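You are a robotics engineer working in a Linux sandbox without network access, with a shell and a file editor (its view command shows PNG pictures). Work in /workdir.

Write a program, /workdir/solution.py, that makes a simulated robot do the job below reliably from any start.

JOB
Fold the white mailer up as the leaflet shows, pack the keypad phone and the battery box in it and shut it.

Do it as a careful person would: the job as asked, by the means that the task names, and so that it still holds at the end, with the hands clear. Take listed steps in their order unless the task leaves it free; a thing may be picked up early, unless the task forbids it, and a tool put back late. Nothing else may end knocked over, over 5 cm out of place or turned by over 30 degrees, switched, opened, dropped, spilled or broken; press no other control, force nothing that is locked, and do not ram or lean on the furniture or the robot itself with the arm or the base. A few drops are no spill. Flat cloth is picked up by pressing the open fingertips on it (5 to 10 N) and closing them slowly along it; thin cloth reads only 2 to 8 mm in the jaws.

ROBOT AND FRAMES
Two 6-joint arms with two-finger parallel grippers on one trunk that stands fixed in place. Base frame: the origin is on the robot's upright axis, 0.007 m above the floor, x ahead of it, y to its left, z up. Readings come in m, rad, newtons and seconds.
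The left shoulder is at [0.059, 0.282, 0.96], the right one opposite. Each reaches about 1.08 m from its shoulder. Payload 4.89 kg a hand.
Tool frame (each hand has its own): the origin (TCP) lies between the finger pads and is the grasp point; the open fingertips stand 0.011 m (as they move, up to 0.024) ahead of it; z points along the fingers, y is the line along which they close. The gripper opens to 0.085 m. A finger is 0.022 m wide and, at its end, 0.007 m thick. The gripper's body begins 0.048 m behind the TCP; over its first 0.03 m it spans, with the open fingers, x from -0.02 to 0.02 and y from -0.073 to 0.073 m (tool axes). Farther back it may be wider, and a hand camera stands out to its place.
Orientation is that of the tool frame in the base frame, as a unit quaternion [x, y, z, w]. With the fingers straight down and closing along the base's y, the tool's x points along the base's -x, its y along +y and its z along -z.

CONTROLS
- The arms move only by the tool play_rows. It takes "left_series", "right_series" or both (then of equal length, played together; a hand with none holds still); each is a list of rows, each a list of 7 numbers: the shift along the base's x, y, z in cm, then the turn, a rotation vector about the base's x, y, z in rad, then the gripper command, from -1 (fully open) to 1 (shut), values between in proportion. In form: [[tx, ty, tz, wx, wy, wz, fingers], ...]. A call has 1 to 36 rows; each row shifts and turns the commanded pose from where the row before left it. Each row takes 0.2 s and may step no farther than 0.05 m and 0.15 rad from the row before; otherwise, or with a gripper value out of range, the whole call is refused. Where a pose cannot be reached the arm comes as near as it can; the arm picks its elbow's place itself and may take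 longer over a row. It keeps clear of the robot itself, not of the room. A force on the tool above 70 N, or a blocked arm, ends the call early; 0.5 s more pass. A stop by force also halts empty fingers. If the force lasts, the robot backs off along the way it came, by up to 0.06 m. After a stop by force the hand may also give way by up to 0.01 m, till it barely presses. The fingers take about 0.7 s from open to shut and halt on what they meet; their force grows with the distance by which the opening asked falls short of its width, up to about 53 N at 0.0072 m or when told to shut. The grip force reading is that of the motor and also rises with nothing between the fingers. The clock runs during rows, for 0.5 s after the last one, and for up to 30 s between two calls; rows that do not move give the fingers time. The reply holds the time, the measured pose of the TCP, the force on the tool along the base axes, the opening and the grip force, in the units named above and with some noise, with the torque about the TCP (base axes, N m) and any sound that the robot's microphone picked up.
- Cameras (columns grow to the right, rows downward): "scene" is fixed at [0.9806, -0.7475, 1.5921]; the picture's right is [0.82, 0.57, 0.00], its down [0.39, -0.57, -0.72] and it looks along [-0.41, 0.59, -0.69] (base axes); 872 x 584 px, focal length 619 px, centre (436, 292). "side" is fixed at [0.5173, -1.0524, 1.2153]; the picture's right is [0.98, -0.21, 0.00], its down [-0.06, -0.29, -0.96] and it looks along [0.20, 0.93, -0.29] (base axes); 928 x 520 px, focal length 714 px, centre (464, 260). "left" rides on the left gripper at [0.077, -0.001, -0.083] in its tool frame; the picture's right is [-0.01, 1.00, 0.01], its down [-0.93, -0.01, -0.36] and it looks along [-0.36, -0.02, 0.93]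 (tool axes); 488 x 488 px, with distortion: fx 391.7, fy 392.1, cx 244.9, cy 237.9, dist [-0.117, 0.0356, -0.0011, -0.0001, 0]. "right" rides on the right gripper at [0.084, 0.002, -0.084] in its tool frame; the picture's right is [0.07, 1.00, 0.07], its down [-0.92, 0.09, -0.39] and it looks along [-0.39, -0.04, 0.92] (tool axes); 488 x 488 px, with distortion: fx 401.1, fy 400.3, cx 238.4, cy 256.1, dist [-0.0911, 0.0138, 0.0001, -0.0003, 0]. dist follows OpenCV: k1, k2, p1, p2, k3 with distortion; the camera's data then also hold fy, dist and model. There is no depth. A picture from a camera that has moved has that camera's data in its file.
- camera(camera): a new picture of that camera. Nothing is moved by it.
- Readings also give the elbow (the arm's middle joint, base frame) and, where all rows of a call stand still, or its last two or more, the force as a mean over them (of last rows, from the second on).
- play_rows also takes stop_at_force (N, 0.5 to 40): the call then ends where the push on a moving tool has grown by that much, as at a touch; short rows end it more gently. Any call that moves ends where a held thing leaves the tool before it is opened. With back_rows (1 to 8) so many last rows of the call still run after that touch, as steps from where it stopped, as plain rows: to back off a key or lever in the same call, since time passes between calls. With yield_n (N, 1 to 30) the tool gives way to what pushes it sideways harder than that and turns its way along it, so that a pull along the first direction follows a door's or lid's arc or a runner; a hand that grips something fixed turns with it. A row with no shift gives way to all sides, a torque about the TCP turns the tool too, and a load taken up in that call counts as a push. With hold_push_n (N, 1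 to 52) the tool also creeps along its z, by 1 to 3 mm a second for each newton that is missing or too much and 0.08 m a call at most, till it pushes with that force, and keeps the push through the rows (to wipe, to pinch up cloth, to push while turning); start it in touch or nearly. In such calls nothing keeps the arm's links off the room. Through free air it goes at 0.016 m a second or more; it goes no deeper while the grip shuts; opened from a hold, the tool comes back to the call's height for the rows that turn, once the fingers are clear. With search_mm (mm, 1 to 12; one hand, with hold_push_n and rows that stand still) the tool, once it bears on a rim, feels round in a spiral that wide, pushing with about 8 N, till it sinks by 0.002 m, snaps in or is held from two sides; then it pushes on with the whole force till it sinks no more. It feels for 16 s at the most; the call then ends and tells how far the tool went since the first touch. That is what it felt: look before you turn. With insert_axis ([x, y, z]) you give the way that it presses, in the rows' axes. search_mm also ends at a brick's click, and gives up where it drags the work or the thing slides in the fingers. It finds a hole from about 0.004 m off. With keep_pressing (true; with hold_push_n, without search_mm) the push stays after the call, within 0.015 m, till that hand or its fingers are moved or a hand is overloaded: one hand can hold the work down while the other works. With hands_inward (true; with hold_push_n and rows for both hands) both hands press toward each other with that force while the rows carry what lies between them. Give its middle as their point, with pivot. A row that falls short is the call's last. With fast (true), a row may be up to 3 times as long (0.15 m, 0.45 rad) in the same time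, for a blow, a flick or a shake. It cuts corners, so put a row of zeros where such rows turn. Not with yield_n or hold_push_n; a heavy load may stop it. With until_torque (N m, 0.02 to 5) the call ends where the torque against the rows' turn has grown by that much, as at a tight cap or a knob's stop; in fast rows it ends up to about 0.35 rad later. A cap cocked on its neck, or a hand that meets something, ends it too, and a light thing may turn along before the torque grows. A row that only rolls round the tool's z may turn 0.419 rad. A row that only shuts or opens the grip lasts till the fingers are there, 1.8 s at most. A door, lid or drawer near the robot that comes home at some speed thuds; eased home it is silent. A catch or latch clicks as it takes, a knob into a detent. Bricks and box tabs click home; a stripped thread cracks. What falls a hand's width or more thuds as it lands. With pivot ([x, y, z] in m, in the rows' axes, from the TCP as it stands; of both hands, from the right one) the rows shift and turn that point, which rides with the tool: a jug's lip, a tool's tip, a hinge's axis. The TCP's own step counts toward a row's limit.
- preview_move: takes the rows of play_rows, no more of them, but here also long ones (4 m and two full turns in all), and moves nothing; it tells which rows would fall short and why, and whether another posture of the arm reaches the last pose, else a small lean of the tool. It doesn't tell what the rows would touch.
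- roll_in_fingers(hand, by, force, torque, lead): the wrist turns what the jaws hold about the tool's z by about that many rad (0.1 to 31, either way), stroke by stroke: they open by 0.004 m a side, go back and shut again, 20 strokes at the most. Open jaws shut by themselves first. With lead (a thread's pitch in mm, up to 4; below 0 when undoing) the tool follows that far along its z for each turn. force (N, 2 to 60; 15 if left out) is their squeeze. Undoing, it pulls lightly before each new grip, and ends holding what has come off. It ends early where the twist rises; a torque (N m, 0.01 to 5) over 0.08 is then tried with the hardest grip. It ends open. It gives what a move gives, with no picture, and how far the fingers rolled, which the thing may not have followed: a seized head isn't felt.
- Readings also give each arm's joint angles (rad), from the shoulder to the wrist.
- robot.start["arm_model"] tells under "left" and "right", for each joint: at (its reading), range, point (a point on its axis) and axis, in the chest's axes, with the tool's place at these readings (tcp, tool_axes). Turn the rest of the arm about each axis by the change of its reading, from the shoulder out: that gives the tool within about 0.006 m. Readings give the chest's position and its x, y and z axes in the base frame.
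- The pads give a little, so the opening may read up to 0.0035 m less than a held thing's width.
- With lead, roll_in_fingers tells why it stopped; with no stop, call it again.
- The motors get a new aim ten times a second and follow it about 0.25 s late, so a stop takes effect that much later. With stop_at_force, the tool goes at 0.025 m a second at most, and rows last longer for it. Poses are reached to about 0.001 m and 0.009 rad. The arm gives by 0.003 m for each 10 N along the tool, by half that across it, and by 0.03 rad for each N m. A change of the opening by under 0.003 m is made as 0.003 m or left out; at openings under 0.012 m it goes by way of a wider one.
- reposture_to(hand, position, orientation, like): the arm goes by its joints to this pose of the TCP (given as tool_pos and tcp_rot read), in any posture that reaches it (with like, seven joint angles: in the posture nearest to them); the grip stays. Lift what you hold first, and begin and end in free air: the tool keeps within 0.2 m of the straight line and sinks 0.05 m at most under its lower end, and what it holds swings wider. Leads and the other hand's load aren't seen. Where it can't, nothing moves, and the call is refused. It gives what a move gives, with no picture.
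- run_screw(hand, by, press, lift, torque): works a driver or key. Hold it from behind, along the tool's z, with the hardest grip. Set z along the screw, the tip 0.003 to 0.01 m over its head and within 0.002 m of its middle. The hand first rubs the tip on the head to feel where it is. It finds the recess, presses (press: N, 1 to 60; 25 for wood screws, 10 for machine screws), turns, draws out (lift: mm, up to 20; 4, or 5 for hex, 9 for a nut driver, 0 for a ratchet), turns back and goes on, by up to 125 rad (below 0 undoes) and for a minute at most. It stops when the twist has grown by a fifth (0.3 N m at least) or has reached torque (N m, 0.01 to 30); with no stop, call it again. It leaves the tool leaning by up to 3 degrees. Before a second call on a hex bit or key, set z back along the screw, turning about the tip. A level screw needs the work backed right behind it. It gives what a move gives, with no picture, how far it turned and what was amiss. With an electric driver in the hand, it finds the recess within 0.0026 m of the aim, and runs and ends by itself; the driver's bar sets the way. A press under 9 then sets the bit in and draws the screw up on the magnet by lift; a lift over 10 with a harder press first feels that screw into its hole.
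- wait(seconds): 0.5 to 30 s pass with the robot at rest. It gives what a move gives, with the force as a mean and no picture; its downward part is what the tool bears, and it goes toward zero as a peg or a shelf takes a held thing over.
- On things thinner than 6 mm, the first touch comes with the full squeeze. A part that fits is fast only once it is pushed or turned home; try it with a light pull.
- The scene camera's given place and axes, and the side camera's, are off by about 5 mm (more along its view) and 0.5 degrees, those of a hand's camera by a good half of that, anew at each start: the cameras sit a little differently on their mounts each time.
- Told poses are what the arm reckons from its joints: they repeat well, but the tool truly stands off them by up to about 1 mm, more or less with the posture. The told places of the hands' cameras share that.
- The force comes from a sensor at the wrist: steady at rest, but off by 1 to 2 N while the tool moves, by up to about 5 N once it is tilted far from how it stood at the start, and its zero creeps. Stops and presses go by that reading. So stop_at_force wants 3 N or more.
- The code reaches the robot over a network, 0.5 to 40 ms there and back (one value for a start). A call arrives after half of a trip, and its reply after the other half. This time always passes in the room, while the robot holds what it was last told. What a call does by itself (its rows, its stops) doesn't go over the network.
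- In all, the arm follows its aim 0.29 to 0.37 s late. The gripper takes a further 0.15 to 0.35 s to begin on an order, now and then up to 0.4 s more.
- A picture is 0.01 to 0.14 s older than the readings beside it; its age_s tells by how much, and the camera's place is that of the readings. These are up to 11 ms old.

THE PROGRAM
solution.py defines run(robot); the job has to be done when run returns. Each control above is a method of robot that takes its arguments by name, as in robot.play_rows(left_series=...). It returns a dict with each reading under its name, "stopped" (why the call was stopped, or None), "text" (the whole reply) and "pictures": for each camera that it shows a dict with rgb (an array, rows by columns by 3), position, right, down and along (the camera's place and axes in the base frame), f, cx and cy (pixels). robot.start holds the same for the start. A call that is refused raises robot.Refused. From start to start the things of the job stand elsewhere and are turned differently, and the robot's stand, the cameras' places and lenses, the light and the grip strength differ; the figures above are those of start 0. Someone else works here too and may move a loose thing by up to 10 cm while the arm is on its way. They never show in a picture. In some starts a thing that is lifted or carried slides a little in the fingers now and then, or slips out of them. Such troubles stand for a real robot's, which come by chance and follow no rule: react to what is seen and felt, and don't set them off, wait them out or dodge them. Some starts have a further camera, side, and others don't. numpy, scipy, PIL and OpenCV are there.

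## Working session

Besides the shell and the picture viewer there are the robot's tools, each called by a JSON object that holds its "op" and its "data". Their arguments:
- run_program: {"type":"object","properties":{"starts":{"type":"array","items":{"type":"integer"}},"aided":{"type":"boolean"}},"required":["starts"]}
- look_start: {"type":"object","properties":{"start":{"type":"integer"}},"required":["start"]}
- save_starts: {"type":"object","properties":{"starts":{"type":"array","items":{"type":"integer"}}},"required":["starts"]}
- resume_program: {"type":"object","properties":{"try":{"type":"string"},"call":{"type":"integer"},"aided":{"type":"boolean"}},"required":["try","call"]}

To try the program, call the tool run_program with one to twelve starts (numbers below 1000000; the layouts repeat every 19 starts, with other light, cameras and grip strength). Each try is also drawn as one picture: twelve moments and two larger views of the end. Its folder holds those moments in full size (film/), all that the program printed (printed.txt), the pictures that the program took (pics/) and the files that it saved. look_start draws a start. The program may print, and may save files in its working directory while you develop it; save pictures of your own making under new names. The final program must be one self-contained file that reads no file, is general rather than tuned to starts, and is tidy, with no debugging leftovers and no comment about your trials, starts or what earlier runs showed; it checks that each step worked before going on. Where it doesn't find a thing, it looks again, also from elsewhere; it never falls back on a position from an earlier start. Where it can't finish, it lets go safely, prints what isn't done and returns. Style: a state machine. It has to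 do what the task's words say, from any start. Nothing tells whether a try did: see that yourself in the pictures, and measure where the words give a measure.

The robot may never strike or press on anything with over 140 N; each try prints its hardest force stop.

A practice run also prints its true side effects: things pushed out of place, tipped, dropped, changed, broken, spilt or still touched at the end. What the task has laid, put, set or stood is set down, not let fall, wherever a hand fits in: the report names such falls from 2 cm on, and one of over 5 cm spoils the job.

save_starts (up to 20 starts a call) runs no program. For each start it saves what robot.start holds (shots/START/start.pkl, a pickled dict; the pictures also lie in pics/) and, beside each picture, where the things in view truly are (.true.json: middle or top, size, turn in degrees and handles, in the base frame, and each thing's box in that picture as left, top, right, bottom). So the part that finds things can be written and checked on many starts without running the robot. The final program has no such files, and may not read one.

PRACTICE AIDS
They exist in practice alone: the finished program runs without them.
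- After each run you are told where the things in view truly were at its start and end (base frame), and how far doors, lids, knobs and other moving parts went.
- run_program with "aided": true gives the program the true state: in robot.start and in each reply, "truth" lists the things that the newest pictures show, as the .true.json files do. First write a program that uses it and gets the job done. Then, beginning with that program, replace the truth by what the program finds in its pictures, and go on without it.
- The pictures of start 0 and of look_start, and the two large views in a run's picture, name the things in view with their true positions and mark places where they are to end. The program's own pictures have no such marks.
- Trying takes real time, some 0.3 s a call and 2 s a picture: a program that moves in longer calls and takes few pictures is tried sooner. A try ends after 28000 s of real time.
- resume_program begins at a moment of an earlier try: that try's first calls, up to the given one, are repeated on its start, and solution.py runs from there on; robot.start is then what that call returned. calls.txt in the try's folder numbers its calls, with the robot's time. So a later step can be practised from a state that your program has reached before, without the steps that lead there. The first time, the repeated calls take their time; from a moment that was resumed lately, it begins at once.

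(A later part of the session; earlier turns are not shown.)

```bash
cd /workdir && cat src/g_bench.py
```

```text
# ---------------------------------------------------------------- skills

CARRY_LIFT = 24.0
GRIPS = {"phone": (22.0, 1.5), "battery box": (1.8, 0.4)}  # force in newtons, step toward it


class Bench(Poses):
    """What is known of the work, and the looks and moves that several states share."""

    def __init__(self, robot):
        self.rig = Rig(robot)
        super().__init__(Frame(np.mean(UPRIGHT_REACH), 0, self.rig.shoulder_height - 200, FRONT))
        self.table = None
        self.items = {}
        self.packed = set()
        self.pressing = set()
        self.steadying = None
        self.carrying = None

    # ---- moving

    def go(self, hand, *poses, **options):
        self.go_both({hand: poses}, **options)

    def go_both(self, ways, **options):
        if not self.rig.move_hands(ways, **options):
            raise Trouble("a hand did not get through: " + str(self.rig.reading["stopped"] or "out of reach"))
        for hand in ways:
            if self.rig.aim[hand][2] > self.box.origin[2] + 68 and np.linalg.norm(self.rig.force(hand)) < 2.5:
                self.rig.trim(hand)

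    def press_on(self, hand, *poses, **options):
        """Follow poses along which card may slip between the fingers.

        The robot takes that for a loss and stops, which also ends the other hand's press; both are taken up again.
        """
        rig, other, poses = self.rig, OTHER[hand], list(poses)
        press = rig.aim[other]
        for _ in range(6):
            if rig.move(hand, *poses, **options):
                return
            if "left the tool" not in str(rig.reading["stopped"]):
                break
            passed = np.argmin([np.linalg.norm(pose[:3] - rig.aim[hand][:3]) for pose in poses])
            poses = poses[min(passed + 1, len(poses) - 1):]
            if rig.aim[other][2] > press[2] + 5:
                rig.move(other, press, speed=40)
        raise Trouble("a hand did not get through: " + str(rig.reading["stopped"] or "out of reach"))

    @property
    def headroom(self):
        """The height at which a hand passes over the mailer."""
        return 235 if self.folds["back"] > 45 else 100

    def way_to(self, hand, pose, clearance):
        """Up to a height over the table, across, and down to the pose."""
        aim, level = self.rig.aim[hand], self.box.origin[2] + clearance
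        return [shifted(aim, z=max(aim[2], level)), shifted(pose, z=max(pose[2], level)), pose]

    def step_aside(self, *sides, clearance=100):
        ways = {HAND_OF_SIDE[side]: self.way_to(HAND_OF_SIDE[side], self.aside(side), clearance) for side in sides}
        self.go_both(ways, still=1)

    def rest(self, *hands):
        """Draw hands back in front of their shoulders."""
        poses = {hand: np.r_[self.rig.arm_base[hand] + (290, 0), self.rig.shoulder_height + 100, 180, 0, 0, 0]
                 for hand in hands}
        self.go_both({hand: self.way_to(hand, pose, 240) for hand, pose in poses.items()})

    def nearer_side(self, point):
        return min((-1, 1), key=lambda side: np.linalg.norm(point[:2] - self.rig.arm_base[HAND_OF_SIDE[side]]))

    def feel_top(self, hand, pose):
        """Lower the fingertips from a pose until they touch; the height of what they met."""
        if self.rig.move(hand, shifted(pose, (0, 0, -35)), speed=12, stop_at_force=4):
            raise Trouble("the fingers did not find the table")
        return self.rig.pose(hand, pose[6])[2] - sole(pose)

    # ---- looking

    def fixed_views(self):
        return [self.rig.look(camera) for camera in self.rig.cameras if camera not in HANDS]

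    def look_at(self, hand, target, distance, turn=0.0, lean=0.0, opening=0.0):
        """Bring a hand's camera over the target and take a picture."""
        heading = self.rig.easy_heading(hand, target) + turn
        pose = np.r_[target, heading, lean * unit(heading), opening]
        for _ in range(40):
            pose[:3] = target + tool_of(pose)[1].apply([0.3 * distance - 80, 0, 107 - 0.95 * distance])
            if self.rig.stretch(hand, pose) < 0.95:
                break
            pose[4:6] += unit(heading - turn)
        self.go(hand, *self.way_to(hand, pose, self.headroom), still=1)
        return self.rig.look(hand)

    def overview(self, hand, target):
        """A wide picture of the table round the target, or as near it as the arm easily gets."""
        out = target[:2] - self.rig.arm_base[hand]
        near = self.rig.arm_base[hand] + np.clip(np.hypot(*out), 480, 780) * unit(bearing(out))
        self.rest(OTHER[hand])
        return self.look_at(hand, np.r_[near, target[2]], 520, lean=12, opening=85)

    def view_table(self, side, depth=220):
        """A wide picture of the table to one side of the mailer."""
        edge = self.table.edges[0]
        target = edge.to_base((edge.to_local(self.box.origin)[0] + side * 330, depth, 0))
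        return self.overview(HAND_OF_SIDE[side], target)

    def note_items(self, views):
        """Note where the views first show each thing to pack; returns the names of those seen."""
        seen = {}
        for name, view in itertools.product(ITEM_LENGTHS, views):
            item = name not in seen and find_item(view, name, self.box.origin[2], self.table)
            if item:
                seen[name] = item
        self.items.update(seen)
        return set(seen)

    def locate(self, name):
        """Find a thing where it was last seen or, failing that, anywhere on the table."""
        def looks():
            if name in self.items:
                spot = self.items[name].frame.origin
                yield [self.look_at(HAND_OF_SIDE[self.choose_grasp(self.items[name])[0]], spot, 370, opening=85)]
            for hand in HANDS:
                yield [self.overview(hand, self.box.origin)]
            for depth, side in itertools.product((120, 360), (-1, 1)):
                yield [self.view_table(side, depth), *self.fixed_views()]

        if not any(name in self.note_items(views) for views in looks()):
            raise Trouble(f"the {name} is not to be seen")
        return self.items[name]

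    def observe(self, *free):
        """Bring the mailer's place, the named folds and its contents up to date; returns how far it has moved."""
        views = [self.rig.look(hand) for hand in HANDS if self.rig.aim[hand][2] > self.box.origin[2] + 65]
        box, folds, support = follow_mailer(views + self.fixed_views(), self.box, self.folds, free)
        if support < 0.7:
            raise Trouble("the mailer is not to be seen")
        moved = np.linalg.norm(box.origin - self.box.origin) + 2 * abs(wrap(box.yaw - self.box.yaw))
        self.box, self.folds = box, folds
        if self.is_rolled(-1, 1):
            self.packed |= {name for name in ITEM_LENGTHS for view in views if lies_inside(view, name, box)}
        return moved

    # ---- holding the mailer

    def bear_down(self, side, touch, force, clearance, swerve=0.0):
        """Go past the pose of first touch until the arm's give makes the force; then trim it and ease the sideways load."""
        rig, hand = self.rig, HAND_OF_SIDE[side]
        above = shifted(touch, self.box.axes @ (side * swerve, 0, 35))
        self.go(hand, *self.way_to(hand, above, clearance), still=2)
        wanted = rig.force(hand) + (0, 0, force)
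        self.pressing.add(side)
        self.steadying = side
        self.go(hand, shifted(touch, (0, 0, 12)), shifted(touch, (0, 0, -force / 2.3)), speed=40, still=2)
        self.go(hand, shifted(rig.aim[hand], np.clip((0.28, 0.28, 0.4) * (rig.force(hand) - wanted), -6, 6)))

    def hold(self, side, x, y, lean=22, force=33, turn=0, clearance=90):
        """Press the flat card onto the table with one hand's shut fingertips."""
        pose = self.box.pose((side * x, y, CARD), FRONT + side * turn, (side * lean, 0))
        pose = self.rig.within_reach(HAND_OF_SIDE[side], pose)
        self.bear_down(side, shifted(pose, (0, 0, sole(pose))), force, clearance)

    def hold_floor(self, side):
        """Press the floor panel flat against the weight of the lid, unless that hand does so already."""
        if side not in self.pressing:
            self.hold(side, 40, 18, force=38, clearance=140)
            self.folds["floor"] = 0

    def hold_rim(self, side):
        """Press the box onto the table by the top of a side wall, unless that hand does so already."""
        if side not in self.pressing:
            pose = self.box.pose((side * (SIDE_X + 5), -15, RIM_Z), FRONT + side * 90, (side * 17, 0))
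            self.bear_down(side, pose, 33, 110, swerve=12)

    def let_go(self, side):
        """Unload a hand, if it presses, along the way in which it is loaded, and lift it."""
        if side in self.pressing:
            self.pressing.remove(side)
            hand = HAND_OF_SIDE[side]
            unloaded = np.r_[self.rig.pose(hand, 0)[:3], self.rig.aim[hand][3:]]
            self.go(hand, unloaded, shifted(unloaded, (0, 0, 12)), speed=50)

    def grip_front(self, side):
        """Take the front wall by its upper edge, however it leans, and keep it upright."""
        hand, out = HAND_OF_SIDE[side], WALL_H * cos(self.folds["front"])

        def at(y, z, opening):
            return self.box.pose((side * 45, -WALL_Y - y, z), FRONT + side * 90, (side * 12, 0), opening)

        self.steadying = side
        self.go(hand, *self.way_to(hand, at(out - 4, 75, 32), 80), still=1)
        self.go(hand, at(out - 4, 38, 32), at(4, 30, 32), at(0, 30, 14), at(0, 30, 0), speed=80, still=3)

    def release(self, side, opening=30, lift=50):
        """Open the fingers that grip a wall, and draw them off it."""
        hand = HAND_OF_SIDE[side]
        self.press_on(hand, shifted(self.rig.aim[hand], opening=opening), still=2)
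        self.press_on(hand, shifted(self.rig.aim[hand], (0, 0, lift)), speed=120)

    def grip_flap(self, side, depth):
        hand, angles = HAND_OF_SIDE[side], (self.folds["lid"], self.folds["flap"])
        self.go(hand, *self.way_to(hand, self.astride_flap(side, -20, 36, *angles), 235), still=1)
        self.go(hand, *(self.astride_flap(side, depth, opening, *angles) for opening in (20, 0)), speed=100, still=3)

    def release_flap(self, side, depth):
        hand = HAND_OF_SIDE[side]
        self.press_on(hand, shifted(self.rig.aim[hand], opening=26), still=2)
        self.press_on(hand, shifted(self.rig.aim[hand], back=depth + 25))
        self.step_aside(side, clearance=240)

    def square_back_wall(self, side):
        """Push the back wall upright from behind, by a wing of the lid."""
        def at(x, y):
            return self.box.pose((side * x, y, 122), FRONT, (side * 40, 0))

        hand = HAND_OF_SIDE[side]
        behind = WALL_Y + 32 + 145 * cos(min(self.folds["back"], 80)) - 80 * sin(min(self.folds["lid"], 0))
        self.go(hand, at(180, behind))
        self.go(hand, at(108, behind), at(108, 54), speed=90, still=6)
        self.go(hand, at(108, behind), at(190, behind))

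    def raise_flat_side(self, side):
        """Stand a side's outer wall up and bend the inner wall over; the fingers end astride them."""
        rig, hand, helper = self.rig, HAND_OF_SIDE[side], HAND_OF_SIDE[-side]
        way = [self.behind_side(side, angle) for angle in np.linspace(13, 169, 18)]

        # Tipping the box back by its front wall lets the finger under the flat panels.
        grip = rig.aim[helper]
        self.go_both({hand: self.way_to(hand, shifted(way[0], self.box.axes @ (0, -35, 0)), 75),
                      helper: [self.pitched(grip, WALL_Y, 0, -angle) for angle in range(3, 19, 3)]})
        self.go(hand, way[0], speed=60)
        self.go(helper, grip, speed=40)
        self.go(hand, *way, speed=100)
        self.go(hand, self.astride_side(side, -10, 14), speed=25, still=2)
        self.press_on(hand, self.astride_side(side, 10, 13), speed=30)
        if rig.force(hand)[2] > 15:
            raise Trouble("a finger has caught on the wall's top")

    def raise_sprung_side(self, side):
        """Stand up a side whose creases are bent already; the fingers end astride it."""
        hand = HAND_OF_SIDE[side]
        way = [self.astride_sprung_side(side, angle) for angle in np.linspace(self.folds["outer", side], 88, 8)]
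        self.go(hand, *self.way_to(hand, shifted(way[0], self.box.axes @ (side * 16, 0, 0), back=35), 150), still=1)
        self.press_on(hand, shifted(way[0], self.box.axes @ (side * 12, 0, 0)), *way, speed=40)

    def level_wall_top(self, side):
        """Press the inner edge of a rolled wall's top, which leaning ears may have kept from going fully home."""
        self.bear_down(side, self.box.pose((side * (SIDE_X - TOP_W + 1), -8, RIM_Z + CARD / 2), FRONT), 22, 110)
        self.let_go(side)
        self.step_aside(side)

    def bend_lid_back(self, side):
        """Bend the lid so that it stays leaning back, out of the packing hand's way."""
        hand = HAND_OF_SIDE[side]
        way = [self.before_lid(side, angle) for angle in range(-12, 49, 12)]
        self.go(hand, shifted(way[0], self.box.axes @ (0, -40, 0)), still=2)
        self.go(hand, *way, speed=90, still=10)
        self.go(hand, *way[::-1], self.aside(side))
        self.folds["lid"] = -20

    # ---- carrying things

    def way_in(self, side, item):
        """The points, in the mailer's frame, by which a side's hand brings a thing round the lid to the box."""
        x, y = self.box.to_local(item.frame.origin)
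        if y > 0:
            return [(side * 200, min(y, 280)), (side * 200, 0)]
        return [min(np.hypot(x, y), 190) * unit(bearing((x, y)))]

    def choose_grasp(self, item):
        """The side, the heading and the lean along the thing with which its long sides are best reached."""
        def awkwardness(grasp):
            side, heading, lean = grasp
            hand, pose = HAND_OF_SIDE[side], item.frame.pose((0, 0, 4), heading, (lean, 0))
            strain = abs(self.rig.stretch(hand, pose) - 0.6)
            twist = abs(wrap(pose[3] - self.rig.easy_heading(hand, pose)))
            across = -side * self.box.to_local(pose)[0] if self.is_rolled(-1, 1) else side * pose[1]
            gate = self.box.to_base((*self.way_in(side, item)[-1], 0))
            over_floor = self.is_rolled(-1, 1) and self.table.depth(gate) < 0
            return 180 * max(strain - 0.375, 0) + 0.2 * abs(lean) + twist / 2000 + (across + 250 * over_floor) / 800

        return min(itertools.product((-1, 1), (RIGHT, LEFT), range(-36, 37, 3)), key=awkwardness)

    def get_at(self, name):
        """Find a thing and choose its grasp; while it lies too far out for any, draw it nearer."""
        for _ in range(4):
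            item = self.locate(name)
            side, heading, lean = self.choose_grasp(item)
            if self.rig.stretch(HAND_OF_SIDE[side], item.frame.pose((0, 0, 4), heading, (lean, 0))) < 0.985:
                return side, heading, lean
            top = item.frame.to_base((0, 0, Item.HEIGHT))
            inward = np.r_[unit(bearing(self.rig.arm_base[HAND_OF_SIDE[side]] - top[:2])), 0]
            self.drag(top + 10 * inward, top + 80 * inward, 6)
        raise Trouble(f"the {name} is out of reach")

    def drag(self, start, end, force):
        """Press lightly on a thing's top and draw it along; it lags a little behind. Returns the hand that did it."""
        side = self.nearer_side((start + end) / 2)
        hand = HAND_OF_SIDE[side]
        self.rest(OTHER[hand])
        above = self.rig.within_reach(hand, np.r_[start + (0, 0, 18), self.rig.easy_heading(hand, start), 0, 0, 0])
        self.go(hand, *self.way_to(hand, above, self.headroom))
        self.bear_down(side, shifted(above, z=self.feel_top(hand, above) + sole(above)), force, 0)
        self.go(hand, shifted(self.rig.aim[hand], 1.25 * (end - start)), speed=40)
        self.let_go(side)
        return hand

    def over_item(self, grasp, frame, height, opening):
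        side, heading, lean = grasp
        pose = self.rig.within_reach(HAND_OF_SIDE[side], frame.pose((0, 0, 4), heading, (lean, 0), opening))
        return shifted(pose, z=frame.origin[2] + max(height, sole(pose) + 2))

    def grip_gently(self, hand, name):
        """Shut the fingers a little farther each time, until they hold the thing as hard as it safely bears.

        They make no small steps, so each time they begin from a wider opening.
        """
        (force, step), width = GRIPS[name], self.items[name].width
        for opening in np.arange(width + 1, width - 10 - force / 2, -step):
            for slack in (step + 3.8, 0):
                self.rig.move(hand, shifted(self.rig.aim[hand], opening=opening + slack), still=1)
            if self.rig.squeeze(hand) > force:
                return
        raise Trouble("there was nothing between the fingers")

    def off_centre(self, hand, name):
        """From between the fingertips to the middle of the thing there, along its length."""
        aim = self.rig.aim[hand]
        under = Frame(*aim[:2], aim[2] - max(4, sole(aim) + 2), aim[3])
        return under.axes[:, 0] * (reach_of(self.rig.look(hand), name, under) - self.items[name].length / 2)

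    def pick(self, name, grasp):
        """Take a thing by its long sides and lift it just clear of what else lies on the table."""
        hand, clearance = HAND_OF_SIDE[grasp[0]], self.headroom
        for _ in range(3):
            aimed_at = self.items[name].frame
            self.go(hand, *self.way_to(hand, self.over_item(grasp, aimed_at, 90, 85), clearance), still=1)
            self.note_items([self.rig.look(hand)])
            item, clearance = self.items[name], 90
            if np.linalg.norm(item.frame.origin - aimed_at.origin) < 12:
                break
        opening = min(85, item.width + 22)
        self.go(hand, self.over_item(grasp, item.frame, 32, opening))
        self.go(hand, self.over_item(grasp, item.frame, 4, opening), speed=25, stop_at_force=8)
        if np.linalg.norm(self.off_centre(hand, name)) > 16:
            raise Trouble(f"the {name} has been moved")
        self.grip_gently(hand, name)
        self.carrying = hand
        self.carry(shifted(self.rig.aim[hand], (0, 0, CARRY_LIFT)), speed=60)

    def carry(self, *poses, **options):
        self.go(self.carrying, *poses, **options)
        if self.rig.squeeze(self.carrying) < 0.4:
            raise Trouble("the thing has slipped out of the fingers")

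    def set_down(self, lowest):
        """Lower the carried thing until it rests, or to a height over the table, and open the fingers a little."""
        rig, hand, self.carrying = self.rig, self.carrying, None
        rig.move(hand, shifted(rig.aim[hand], z=self.box.origin[2] + lowest), speed=20, stop_at_force=4)
        self.press_on(hand, shifted(rig.aim[hand], (0, 0, 1), opening=min(85, rig.opening(hand) + 7)), still=2)
        self.go(hand, shifted(rig.aim[hand], (0, 0, 70)))

    def shift_item(self, name, taken):
        """Put a thing where an upright hand reaches it and it is clear of the taken points."""
        side, *_ = grasp = self.get_at(name)
        hand = HAND_OF_SIDE[side]
        self.rest(OTHER[hand])
        self.pick(name, grasp)
        item, held = self.items[name], self.rig.aim[hand]
        others = [other for key, other in self.items.items() if key != name and key not in self.packed]
        spot = free_spot(item, others, taken, self.table, self.rig.arm_base, side)
        turned = Frame(*spot.origin, spot.yaw - item.frame.yaw)
        self.carry(turned.pose((0, 0, held[2] - spot.origin[2]), held[3], held[4:6], held[6]))
        self.set_down(1)
        self.rest(hand)
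        item.frame = spot

    def withdraw(self):
        """Set down what is carried, let go of the card and draw back, last with the hand that steadies the mailer."""
        rig = self.rig
        for side in sorted((-1, 1), key=lambda side: side == self.steadying):
            hand = HAND_OF_SIDE[side]
            with contextlib.suppress(Trouble):
                self.let_go(side)
                if hand == self.carrying:
                    self.set_down(1)
                elif rig.opening(hand) > CARD / 2:
                    self.press_on(hand, shifted(rig.aim[hand], opening=min(85, rig.opening(hand) + 14)), still=2)
                if rig.aim[hand][2] < self.box.origin[2] + 190:
                    self.press_on(hand, shifted(rig.aim[hand], back=70), speed=80, still=2)
            rig.resync(hand, rig.aim[hand][6])
```

```bash
cd /workdir && cat src/a_core.py src/f_poses.py
```

```text
"""Fold a roll-end mailer, pack a phone and a battery box in it, and shut it.

Lengths are in millimetres and angles in degrees; only Rig speaks the robot's units.
"""
import contextlib
import itertools
from collections import Counter, namedtuple

import cv2
import numpy as np
from scipy import ndimage, sparse
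from scipy.spatial import cKDTree
from scipy.spatial.transform import Rotation

HANDS = ("left", "right")
OTHER = {"left": "right", "right": "left"}
HAND_OF_SIDE = {-1: "left", 1: "right"}
RIGHT, BACK, LEFT, FRONT = 0.0, 90.0, 180.0, -90.0


class Trouble(Exception):
    """A step cannot be carried out."""


def sin(a):
    return np.sin(np.radians(a))


def cos(a):
    return np.cos(np.radians(a))


def bearing(v):
    return np.degrees(np.arctan2(v[1], v[0]))


def unit(a):
    return np.array([cos(a), sin(a)])


def wrap(a, period=360.0):
    return (a + period / 2) % period - period / 2


def turn_z(a):
    return np.array([[cos(a), -sin(a), 0.0], [sin(a), cos(a), 0.0], [0.0, 0.0, 1.0]])


# ---------------------------------------------------------------- poses
# A pose is [x, y, z, heading, lean x, lean y, opening]: the point between the fingertips,
# the side on which the hand's camera stands, and the way the hand leans from upright.

class Frame:
    """A level frame on the table."""

    def __init__(self, x, y, z, yaw):
        self.origin = np.array([x, y, z], float)
        self.yaw = float(yaw)
        self.axes = turn_z(yaw)

    def to_base(self, points):
        return np.asarray(points, float) @ self.axes.T + self.origin

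    def to_local(self, points):
        """The level coordinates of points."""
        return (np.asarray(points, float)[..., :2] - self.origin[:2]) @ self.axes[:2, :2]

    def pose(self, tip, heading, lean=(0, 0), opening=0):
        return np.r_[self.to_base(tip), heading + self.yaw, self.axes[:2, :2] @ lean, opening]


def tip_ahead(opening):
    return np.interp(opening, [0, 20, 40, 60, 85], [24, 23.8, 22.3, 18.8, 11])


def tool_of(pose):
    """The TCP's place and the tool's rotation at a pose."""
    swing = Rotation.from_rotvec([-pose[5], pose[4], 0], degrees=True)
    rot = swing * Rotation.from_euler("xz", [180, pose[3]], degrees=True)
    return pose[:3] - rot.apply([0, 0, tip_ahead(pose[6])]), rot


def pose_of(tcp, rot, opening):
    up = rot.apply([0, 0, -1])
    lean = unit(bearing(up)) * np.degrees(np.arctan2(np.hypot(*up[:2]), up[2]))
    swing = Rotation.from_rotvec([-lean[1], lean[0], 0], degrees=True)
    heading = bearing((swing.inv() * rot).apply([1, 0, 0]))
    return np.r_[tcp - up * tip_ahead(opening), heading, lean, opening]


def shifted(pose, by=(0, 0, 0), back=0.0, z=None, opening=None):
    """A pose moved in the base frame, drawn back along the fingers, or given a new height or opening."""
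    pose = pose.copy()
    pose[:3] += np.asarray(by) + tool_of(pose)[1].apply([0, 0, -back])
    if z is not None:
        pose[2] = z
    if opening is not None:
        pose[6] = opening
    return pose


def sole(pose):
    """How far the lowest point of the fingertips lies below the point between them."""
    x, y, z = np.abs(tool_of(pose)[1].as_matrix()[2])
    return 8 * x + (pose[6] / 2 + 5) * y + 3 * (np.hypot(x, z) - z)


# ---------------------------------------------------------------- robot

class Rig:
    """Moves the hands through poses and takes pictures."""

    ROW_TIME, ROWS_PER_CALL, ROW_SHIFT, ROW_TURN = 0.2, 36, 48.0, 0.145

    def __init__(self, robot):
        self.robot = robot
        self.reading = robot.start
        self.aim = {}
        self.clicks = 0
        self.top_speed = 140.0
        self.cameras = {name: Camera() for name in robot.start["pictures"]}
        chest = np.array(robot.start["chest position"])
        self.arm_base = {hand: 1000 * (chest + robot.start["arm_model"][hand]["point"][0])[:2]
                         for hand in HANDS}
        self.shoulder_height = 1000 * chest[2]
        for hand in HANDS:
            self.resync(hand, self.opening(hand))

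    def take(self, reading):
        """Note a reply; once a hand has bumped into something, both go more slowly."""
        self.reading = reading
        self.clicks += reading["text"].count("click")
        if "passed its limit" in str(reading["stopped"]):
            self.top_speed = 70.0

    def opening(self, hand):
        return 1000 * self.reading[hand + "_width"]

    def squeeze(self, hand):
        """The grip's force; none where the fingers have reached the opening asked."""
        return self.reading[hand + "_grasp_force"] * (self.opening(hand) > self.aim[hand][6])

    def force(self, hand):
        return np.array(self.reading[hand + "_wrist_force"])

    def pose(self, hand, opening=None):
        """The measured pose of a hand."""
        return self.unwound(hand, pose_of(1000 * np.array(self.reading[hand + "_tool_pos"]),
                                          Rotation.from_quat(self.reading[hand + "_tcp_rot"]),
                                          self.opening(hand) if opening is None else opening))

    def resync(self, hand, opening):
        self.aim[hand] = self.pose(hand, opening)

    def easy_heading(self, hand, point):
        """The heading that leaves the wrist in the middle of its range."""
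        out = point[:2] - self.arm_base[hand]
        offset = np.degrees(np.arcsin(min(1.0, 133 / np.hypot(*out))))
        return bearing(out) + 180 + (offset if hand == "left" else -offset)

    def unwound(self, hand, pose):
        easy = self.easy_heading(hand, pose)
        return np.r_[pose[:3], easy + wrap(pose[3] - easy), pose[4:]]

    def stretch(self, hand, pose):
        """The share of its full length that the arm needs for a pose."""
        tcp, rot = tool_of(pose)
        up = rot.apply([0, 0, -1])
        wrist = tcp + 242 * up
        out = unit(self.easy_heading(hand, wrist) - 180)
        pitch = bearing([up[2], up[:2] @ out])
        return np.hypot((wrist[:2] - self.arm_base[hand]) @ out - 100 * cos(pitch),
                        wrist[2] - self.shoulder_height + 100 * sin(pitch)) / 817

    def within_reach(self, hand, pose):
        """The pose, leant toward the arm's base or away from it as far as is needed to reach it."""
        pose = pose.copy()
        for _ in range(90):
            stretch = self.stretch(hand, pose)
            if 0.225 < stretch < 0.98:
                break
            pose[4:6] += 0.5 * np.sign(stretch - 0.5) * unit(self.easy_heading(hand, pose))
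        return pose

    def track(self, hand, poses, speed):
        """One pose for each row of the way from the present aim through the given poses."""
        track = [self.aim[hand]]
        for goal in poses:
            start, goal = track[-1], self.unwound(hand, self.within_reach(hand, goal))
            count = max(1, int(np.ceil(np.linalg.norm(goal[:3] - start[:3]) / (speed * self.ROW_TIME))))
            while True:
                leg = np.linspace(start, goal, count + 1)
                rows = np.array(self.rows(leg))
                excess = max(10 * np.linalg.norm(rows[:, :3], axis=1).max() / self.ROW_SHIFT,
                             np.linalg.norm(rows[:, 3:6], axis=1).max() / self.ROW_TURN)
                if excess <= 1:
                    break
                count = int(np.ceil(count * excess))
            track += list(leg[1:])
        return track

    @staticmethod
    def rows(track):
        tools = [tool_of(pose) for pose in track]
        return [np.r_[(p1 - p0) / 10, (r1 * r0.inv()).as_rotvec(), np.clip(1 - pose[6] / 42.5, -1, 1)].tolist()
                for (p0, r0), (p1, r1), pose in zip(tools, tools[1:], track[1:])]

    @staticmethod
    def nearest_on(track, pose):
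        fine = np.vstack([np.linspace(a, b, 30) for a, b in zip(track, track[1:])])
        return fine[np.linalg.norm(fine[:, :6] - pose[:6], axis=1).argmin()]

    def trim(self, hand):
        """In free air, let the reckoned aim drift toward where the hand is measured to be."""
        self.aim[hand] = 0.85 * self.aim[hand] + 0.15 * self.pose(hand, self.aim[hand][6])

    def move(self, hand, *poses, **options):
        return self.move_hands({hand: poses}, **options)

    def move_hands(self, ways, speed=np.inf, still=0, **options):
        """Play the hands' ways together; True if they were followed to the end."""
        tracks = {hand: self.track(hand, poses, min(speed, self.top_speed)) for hand, poses in ways.items()}
        length = max(map(len, tracks.values())) + still
        for track in tracks.values():
            track += [track[-1]] * (length - len(track))
        for first in range(0, length - 1, self.ROWS_PER_CALL):
            parts = {hand: track[first:first + self.ROWS_PER_CALL + 1] for hand, track in tracks.items()}
            series = {hand + "_series": self.rows(part) for hand, part in parts.items()}
            self.take(self.robot.play_rows(**series, **options))
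            cut_short = self.reading["stopped"] or "out of reach" in self.reading["text"]
            for hand, part in parts.items():
                self.aim[hand] = part[-1]
                if "on the row's line" in self.reading["text"]:
                    self.aim[hand] = self.nearest_on(part, self.pose(hand, part[-1][6]))
                elif cut_short:
                    self.resync(hand, part[-1][6])
            if cut_short:
                for hand in set(HANDS) - set(ways):
                    if self.reading["stopped"]:
                        self.resync(hand, self.aim[hand][6])
                return False
        return True

    def wait(self, seconds):
        self.take(self.robot.wait(seconds=seconds))

    def look(self, camera):
        return View(self.cameras[camera], self.robot.camera(camera=camera)["pictures"][camera])


# ---------------------------------------------------------------- hand poses at the mailer
# A side is -1 for the mailer's left, which the left hand works, and 1 for its right.

class Poses:
    """Where the fingertips go for each fold, given the mailer's frame and the angles of its folds."""

    def __init__(self, box):
        self.box = box
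        self.folds = dict.fromkeys(PANELS, 0.0)

    def is_rolled(self, *sides):
        return all(self.folds["outer", side] > 80 for side in sides)

    def aside(self, side):
        """Where a hand waits beside the mailer, with its camera on it."""
        tip = (side * 200, -40, 270) if self.is_rolled(-1, 1) else (side * 180, -70, 200)
        return self.box.pose(tip, FRONT, (side * 32, -8))

    def pitched(self, pose, y, z, angle):
        """A pose turned toward the front about a line that runs along the mailer's x."""
        tcp, rot = tool_of(pose)
        pivot = self.box.to_base((0, y, z))
        turn = Rotation.from_rotvec(angle * self.box.axes[:, 0], degrees=True)
        return pose_of(pivot + turn.apply(tcp - pivot), turn * rot, pose[6])

    def at_front_edge(self, side, angle, squeeze, drop):
        """The shut fingers against the cut edge of the front wall, pushed toward its crease.

        Their tips reach below the edge by the drop; higher up the fingers are thicker.
        """
        y, z = (WALL_Y, CARD / 2) + (WALL_H - squeeze) * unit(angle) + CARD / 2 * unit(angle - 90)
        return self.box.pose((side * 26, -y - (11 if drop > 4 else 5), z - drop), FRONT + side * 90)

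    def pushing(self, out, across, hinge, angle, radius, lean=0.0, side_lean=0.0):
        """The pose in which the shut fingertips' corner lies against the outside of a panel folded to an angle.

        Flat, the panel runs from its hinge (distance, height) in the direction out.
        """
        corner = hinge + radius * unit(angle) + (CARD / 2 + 3) * unit(angle - 90)
        reach, height = corner - 3 * unit(90 - lean) + 8 * unit(-lean)
        sideways = np.abs(unit(out + 90))
        return self.box.pose((*(reach * unit(out) + across * sideways), height), FRONT if out == BACK else out,
                             lean * unit(out) + side_lean * sideways)

    def under_flap(self, side, angle):
        """Fingertips hooked under the side of the tuck flap, with lid and back wall raised to an angle."""
        y, z = (WALL_Y, 6) + 185 * unit(angle) + np.interp(angle, [0, 90, 130], [0, 12, 6]) * unit(angle - 90)
        x, lean = np.interp(angle, [10, 50, 120], [66, 55, 20]), np.interp(angle, [60, 120], [52, 15])
        return self.box.pose((side * x, y, z), FRONT, (side * lean, np.interp(angle, [50, 80, 120], [0, 10, 0])))

    def behind_ear(self, wall, side, angle):
        """The pose in which the shut fingertips touch the foot of an ear that is folded to an angle."""
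        if wall == "front":
            end, radius = -1, 36
            lean = np.interp(angle, [0, 60, 110, 160], [10, 25, 25, 15]), np.interp(angle, [0, 160], [-14, 8])
        else:
            end, radius = 1, np.interp(angle, [20, 90], [42, 36])
            lean = np.interp(angle, [20, 110, 160], [42, 28, 15]), np.interp(angle, [0, 90, 160], [0, -10, -16])
        normal = unit(angle - 90)
        x, y = (EAR_X, -WALL_Y) + radius * unit(angle) + (4.5 + np.abs(normal) @ (5, 8)) * normal
        pose = self.box.pose((side * x, -end * y, CARD + 3), FRONT, (side * lean[0], lean[1]))
        return shifted(pose, (0, 0, sole(pose)))

    def behind_side(self, side, angle):
        """Shut fingertips against the far end of a side's panels, which rise to 90 degrees and then bend over.

        They reach well under the front edge, which would otherwise catch in the step behind the pad.
        """
        lean = np.interp(angle, [15, 50, 110, 170], [0, 20, 15, 5])
        if angle <= 90:
            point = (SIDE_X, CARD / 2) + 111 * unit(angle)
        else:
            point = (SIDE_X, CARD / 2 + WALL_H) + np.interp(angle, [90, 170], [52, 48]) * unit(angle)
        x, z = point + np.interp(angle, [0, 60, 90, 135, 170], [18, 13, 10, 8, 7]) * unit(angle - 90)
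        y = np.interp(angle, [14, 35, 90], [-41, -35, 10])
        return self.box.pose((side * x, y, z), FRONT, (side * lean, np.interp(angle, [30, 80], [-40, -35])))

    def astride_side(self, side, angle, slack):
        """One finger outside a side's outer wall, the other on its inner wall, which hangs in by an angle.

        Toward the end the inner finger draws upward, which helps the tabs over the floor.
        """
        lean, radius = np.interp(angle, [-10, 10, 60, 85], [4, 8, 8, 0]), np.interp(angle, [10, 55, 90], [42, 46, 33])
        inner = (SIDE_X - TOP_W, CARD / 2 + WALL_H) - radius * unit(angle) + CARD / 2 * unit(angle + 90)
        opening = (SIDE_X + CARD / 2 + slack - inner[0]) / cos(lean)
        x, z = inner + opening / 2 * unit(-lean)
        return self.box.pose((side * x, 12, z + 5), FRONT, (side * lean, -35), opening)

    def astride_sprung_side(self, side, angle):
        """Wide open fingers round a side that has sprung back to an angle, the outer one under its top corner."""
        lean = np.interp(angle, [50, 90], [48, 25])
        outer = (SIDE_X, CARD / 2) + WALL_H * unit(angle) + CARD * unit(-lean) - 18 * unit(90 - lean)
        x, z = outer + max(8 - outer[1], 0) / cos(lean) * unit(90 - lean) - 41 * unit(-lean)
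        return self.box.pose((side * x, 4, z), FRONT, (side * lean, np.interp(angle, [50, 90], [-8, -25])), 82)

    def before_lid(self, side, angle):
        """Shut fingertips against the inside of the lid, which leans back from upright by an angle."""
        return self.pushing(FRONT, side * 20, (-WALL_Y - 2, WALL_H + CARD / 2), 90 + angle, 88, 20 - 0.4 * angle, side * 8)

    def swung(self, pose, lid, flap=0.0):
        """A pose given for the upright lid and flap, as it goes along when they fold by these angles."""
        return self.pitched(self.pitched(pose, WALL_Y, RIM_Z + LID_L, flap), WALL_Y, RIM_Z, lid)

    def astride_flap(self, side, depth, opening, lid, flap=0.0):
        """Fingers over the flap's end by a depth."""
        pose = self.box.pose((side * 38, WALL_Y, RIM_Z + LID_L + FLAP_L - depth), FRONT + side * 90, (side * 8, 0), opening)
        return self.swung(pose, lid, flap)

    def behind_wing(self, side, angle, lid):
        """Shut fingertips against a wing of the lid that is folded to an angle."""
        lean = np.interp(angle, [20, 110, 160], [35, 28, 15]), np.interp(angle, [0, 90, 160], [0, -10, -16])
        normal = unit(angle - 90)
        x, y = (WING_X, -WALL_Y) + 37 * unit(angle) + (4.5 + np.abs(normal) @ (5, 8)) * normal
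        return self.swung(self.box.pose((side * x, -y, RIM_Z + 58), FRONT, (side * lean[0], lean[1])), lid)

    def astride_lid(self, side, lid, flap, lean, slack=0.0, widest=70.0):
        """The front fingertip on the outside of the flap, the back one a slack behind the lid."""
        crease = (WALL_Y, RIM_Z) + LID_L * unit(90 + lid)
        front = crease + 34 * unit(90 + lid + flap) + (CARD / 2 + 5 * max(cos(lid + flap - lean), 0)) * unit(lid + flap)
        opening = min(widest, (CARD / 2 + slack - (front - crease) @ unit(lid)) / cos(lean - lid))
        y, z = front + opening / 2 * unit(lean)
        return self.box.pose((0, y, z), FRONT + side * 90, (side * 3, -lean), opening)

    def on_lid(self, side, lid, distance, opening, lean):
        """The back fingertip on the outside of the lid, at a distance from its hinge."""
        touch = (WALL_Y, RIM_Z) + distance * unit(90 + lid) + CARD / 2 * unit(lid)
        y, z = touch + (5 if opening == 0 else -opening / 2) * unit(lean)
        return self.box.pose((0, y, z), FRONT + side * 90, (side * 3, -lean), opening)
```

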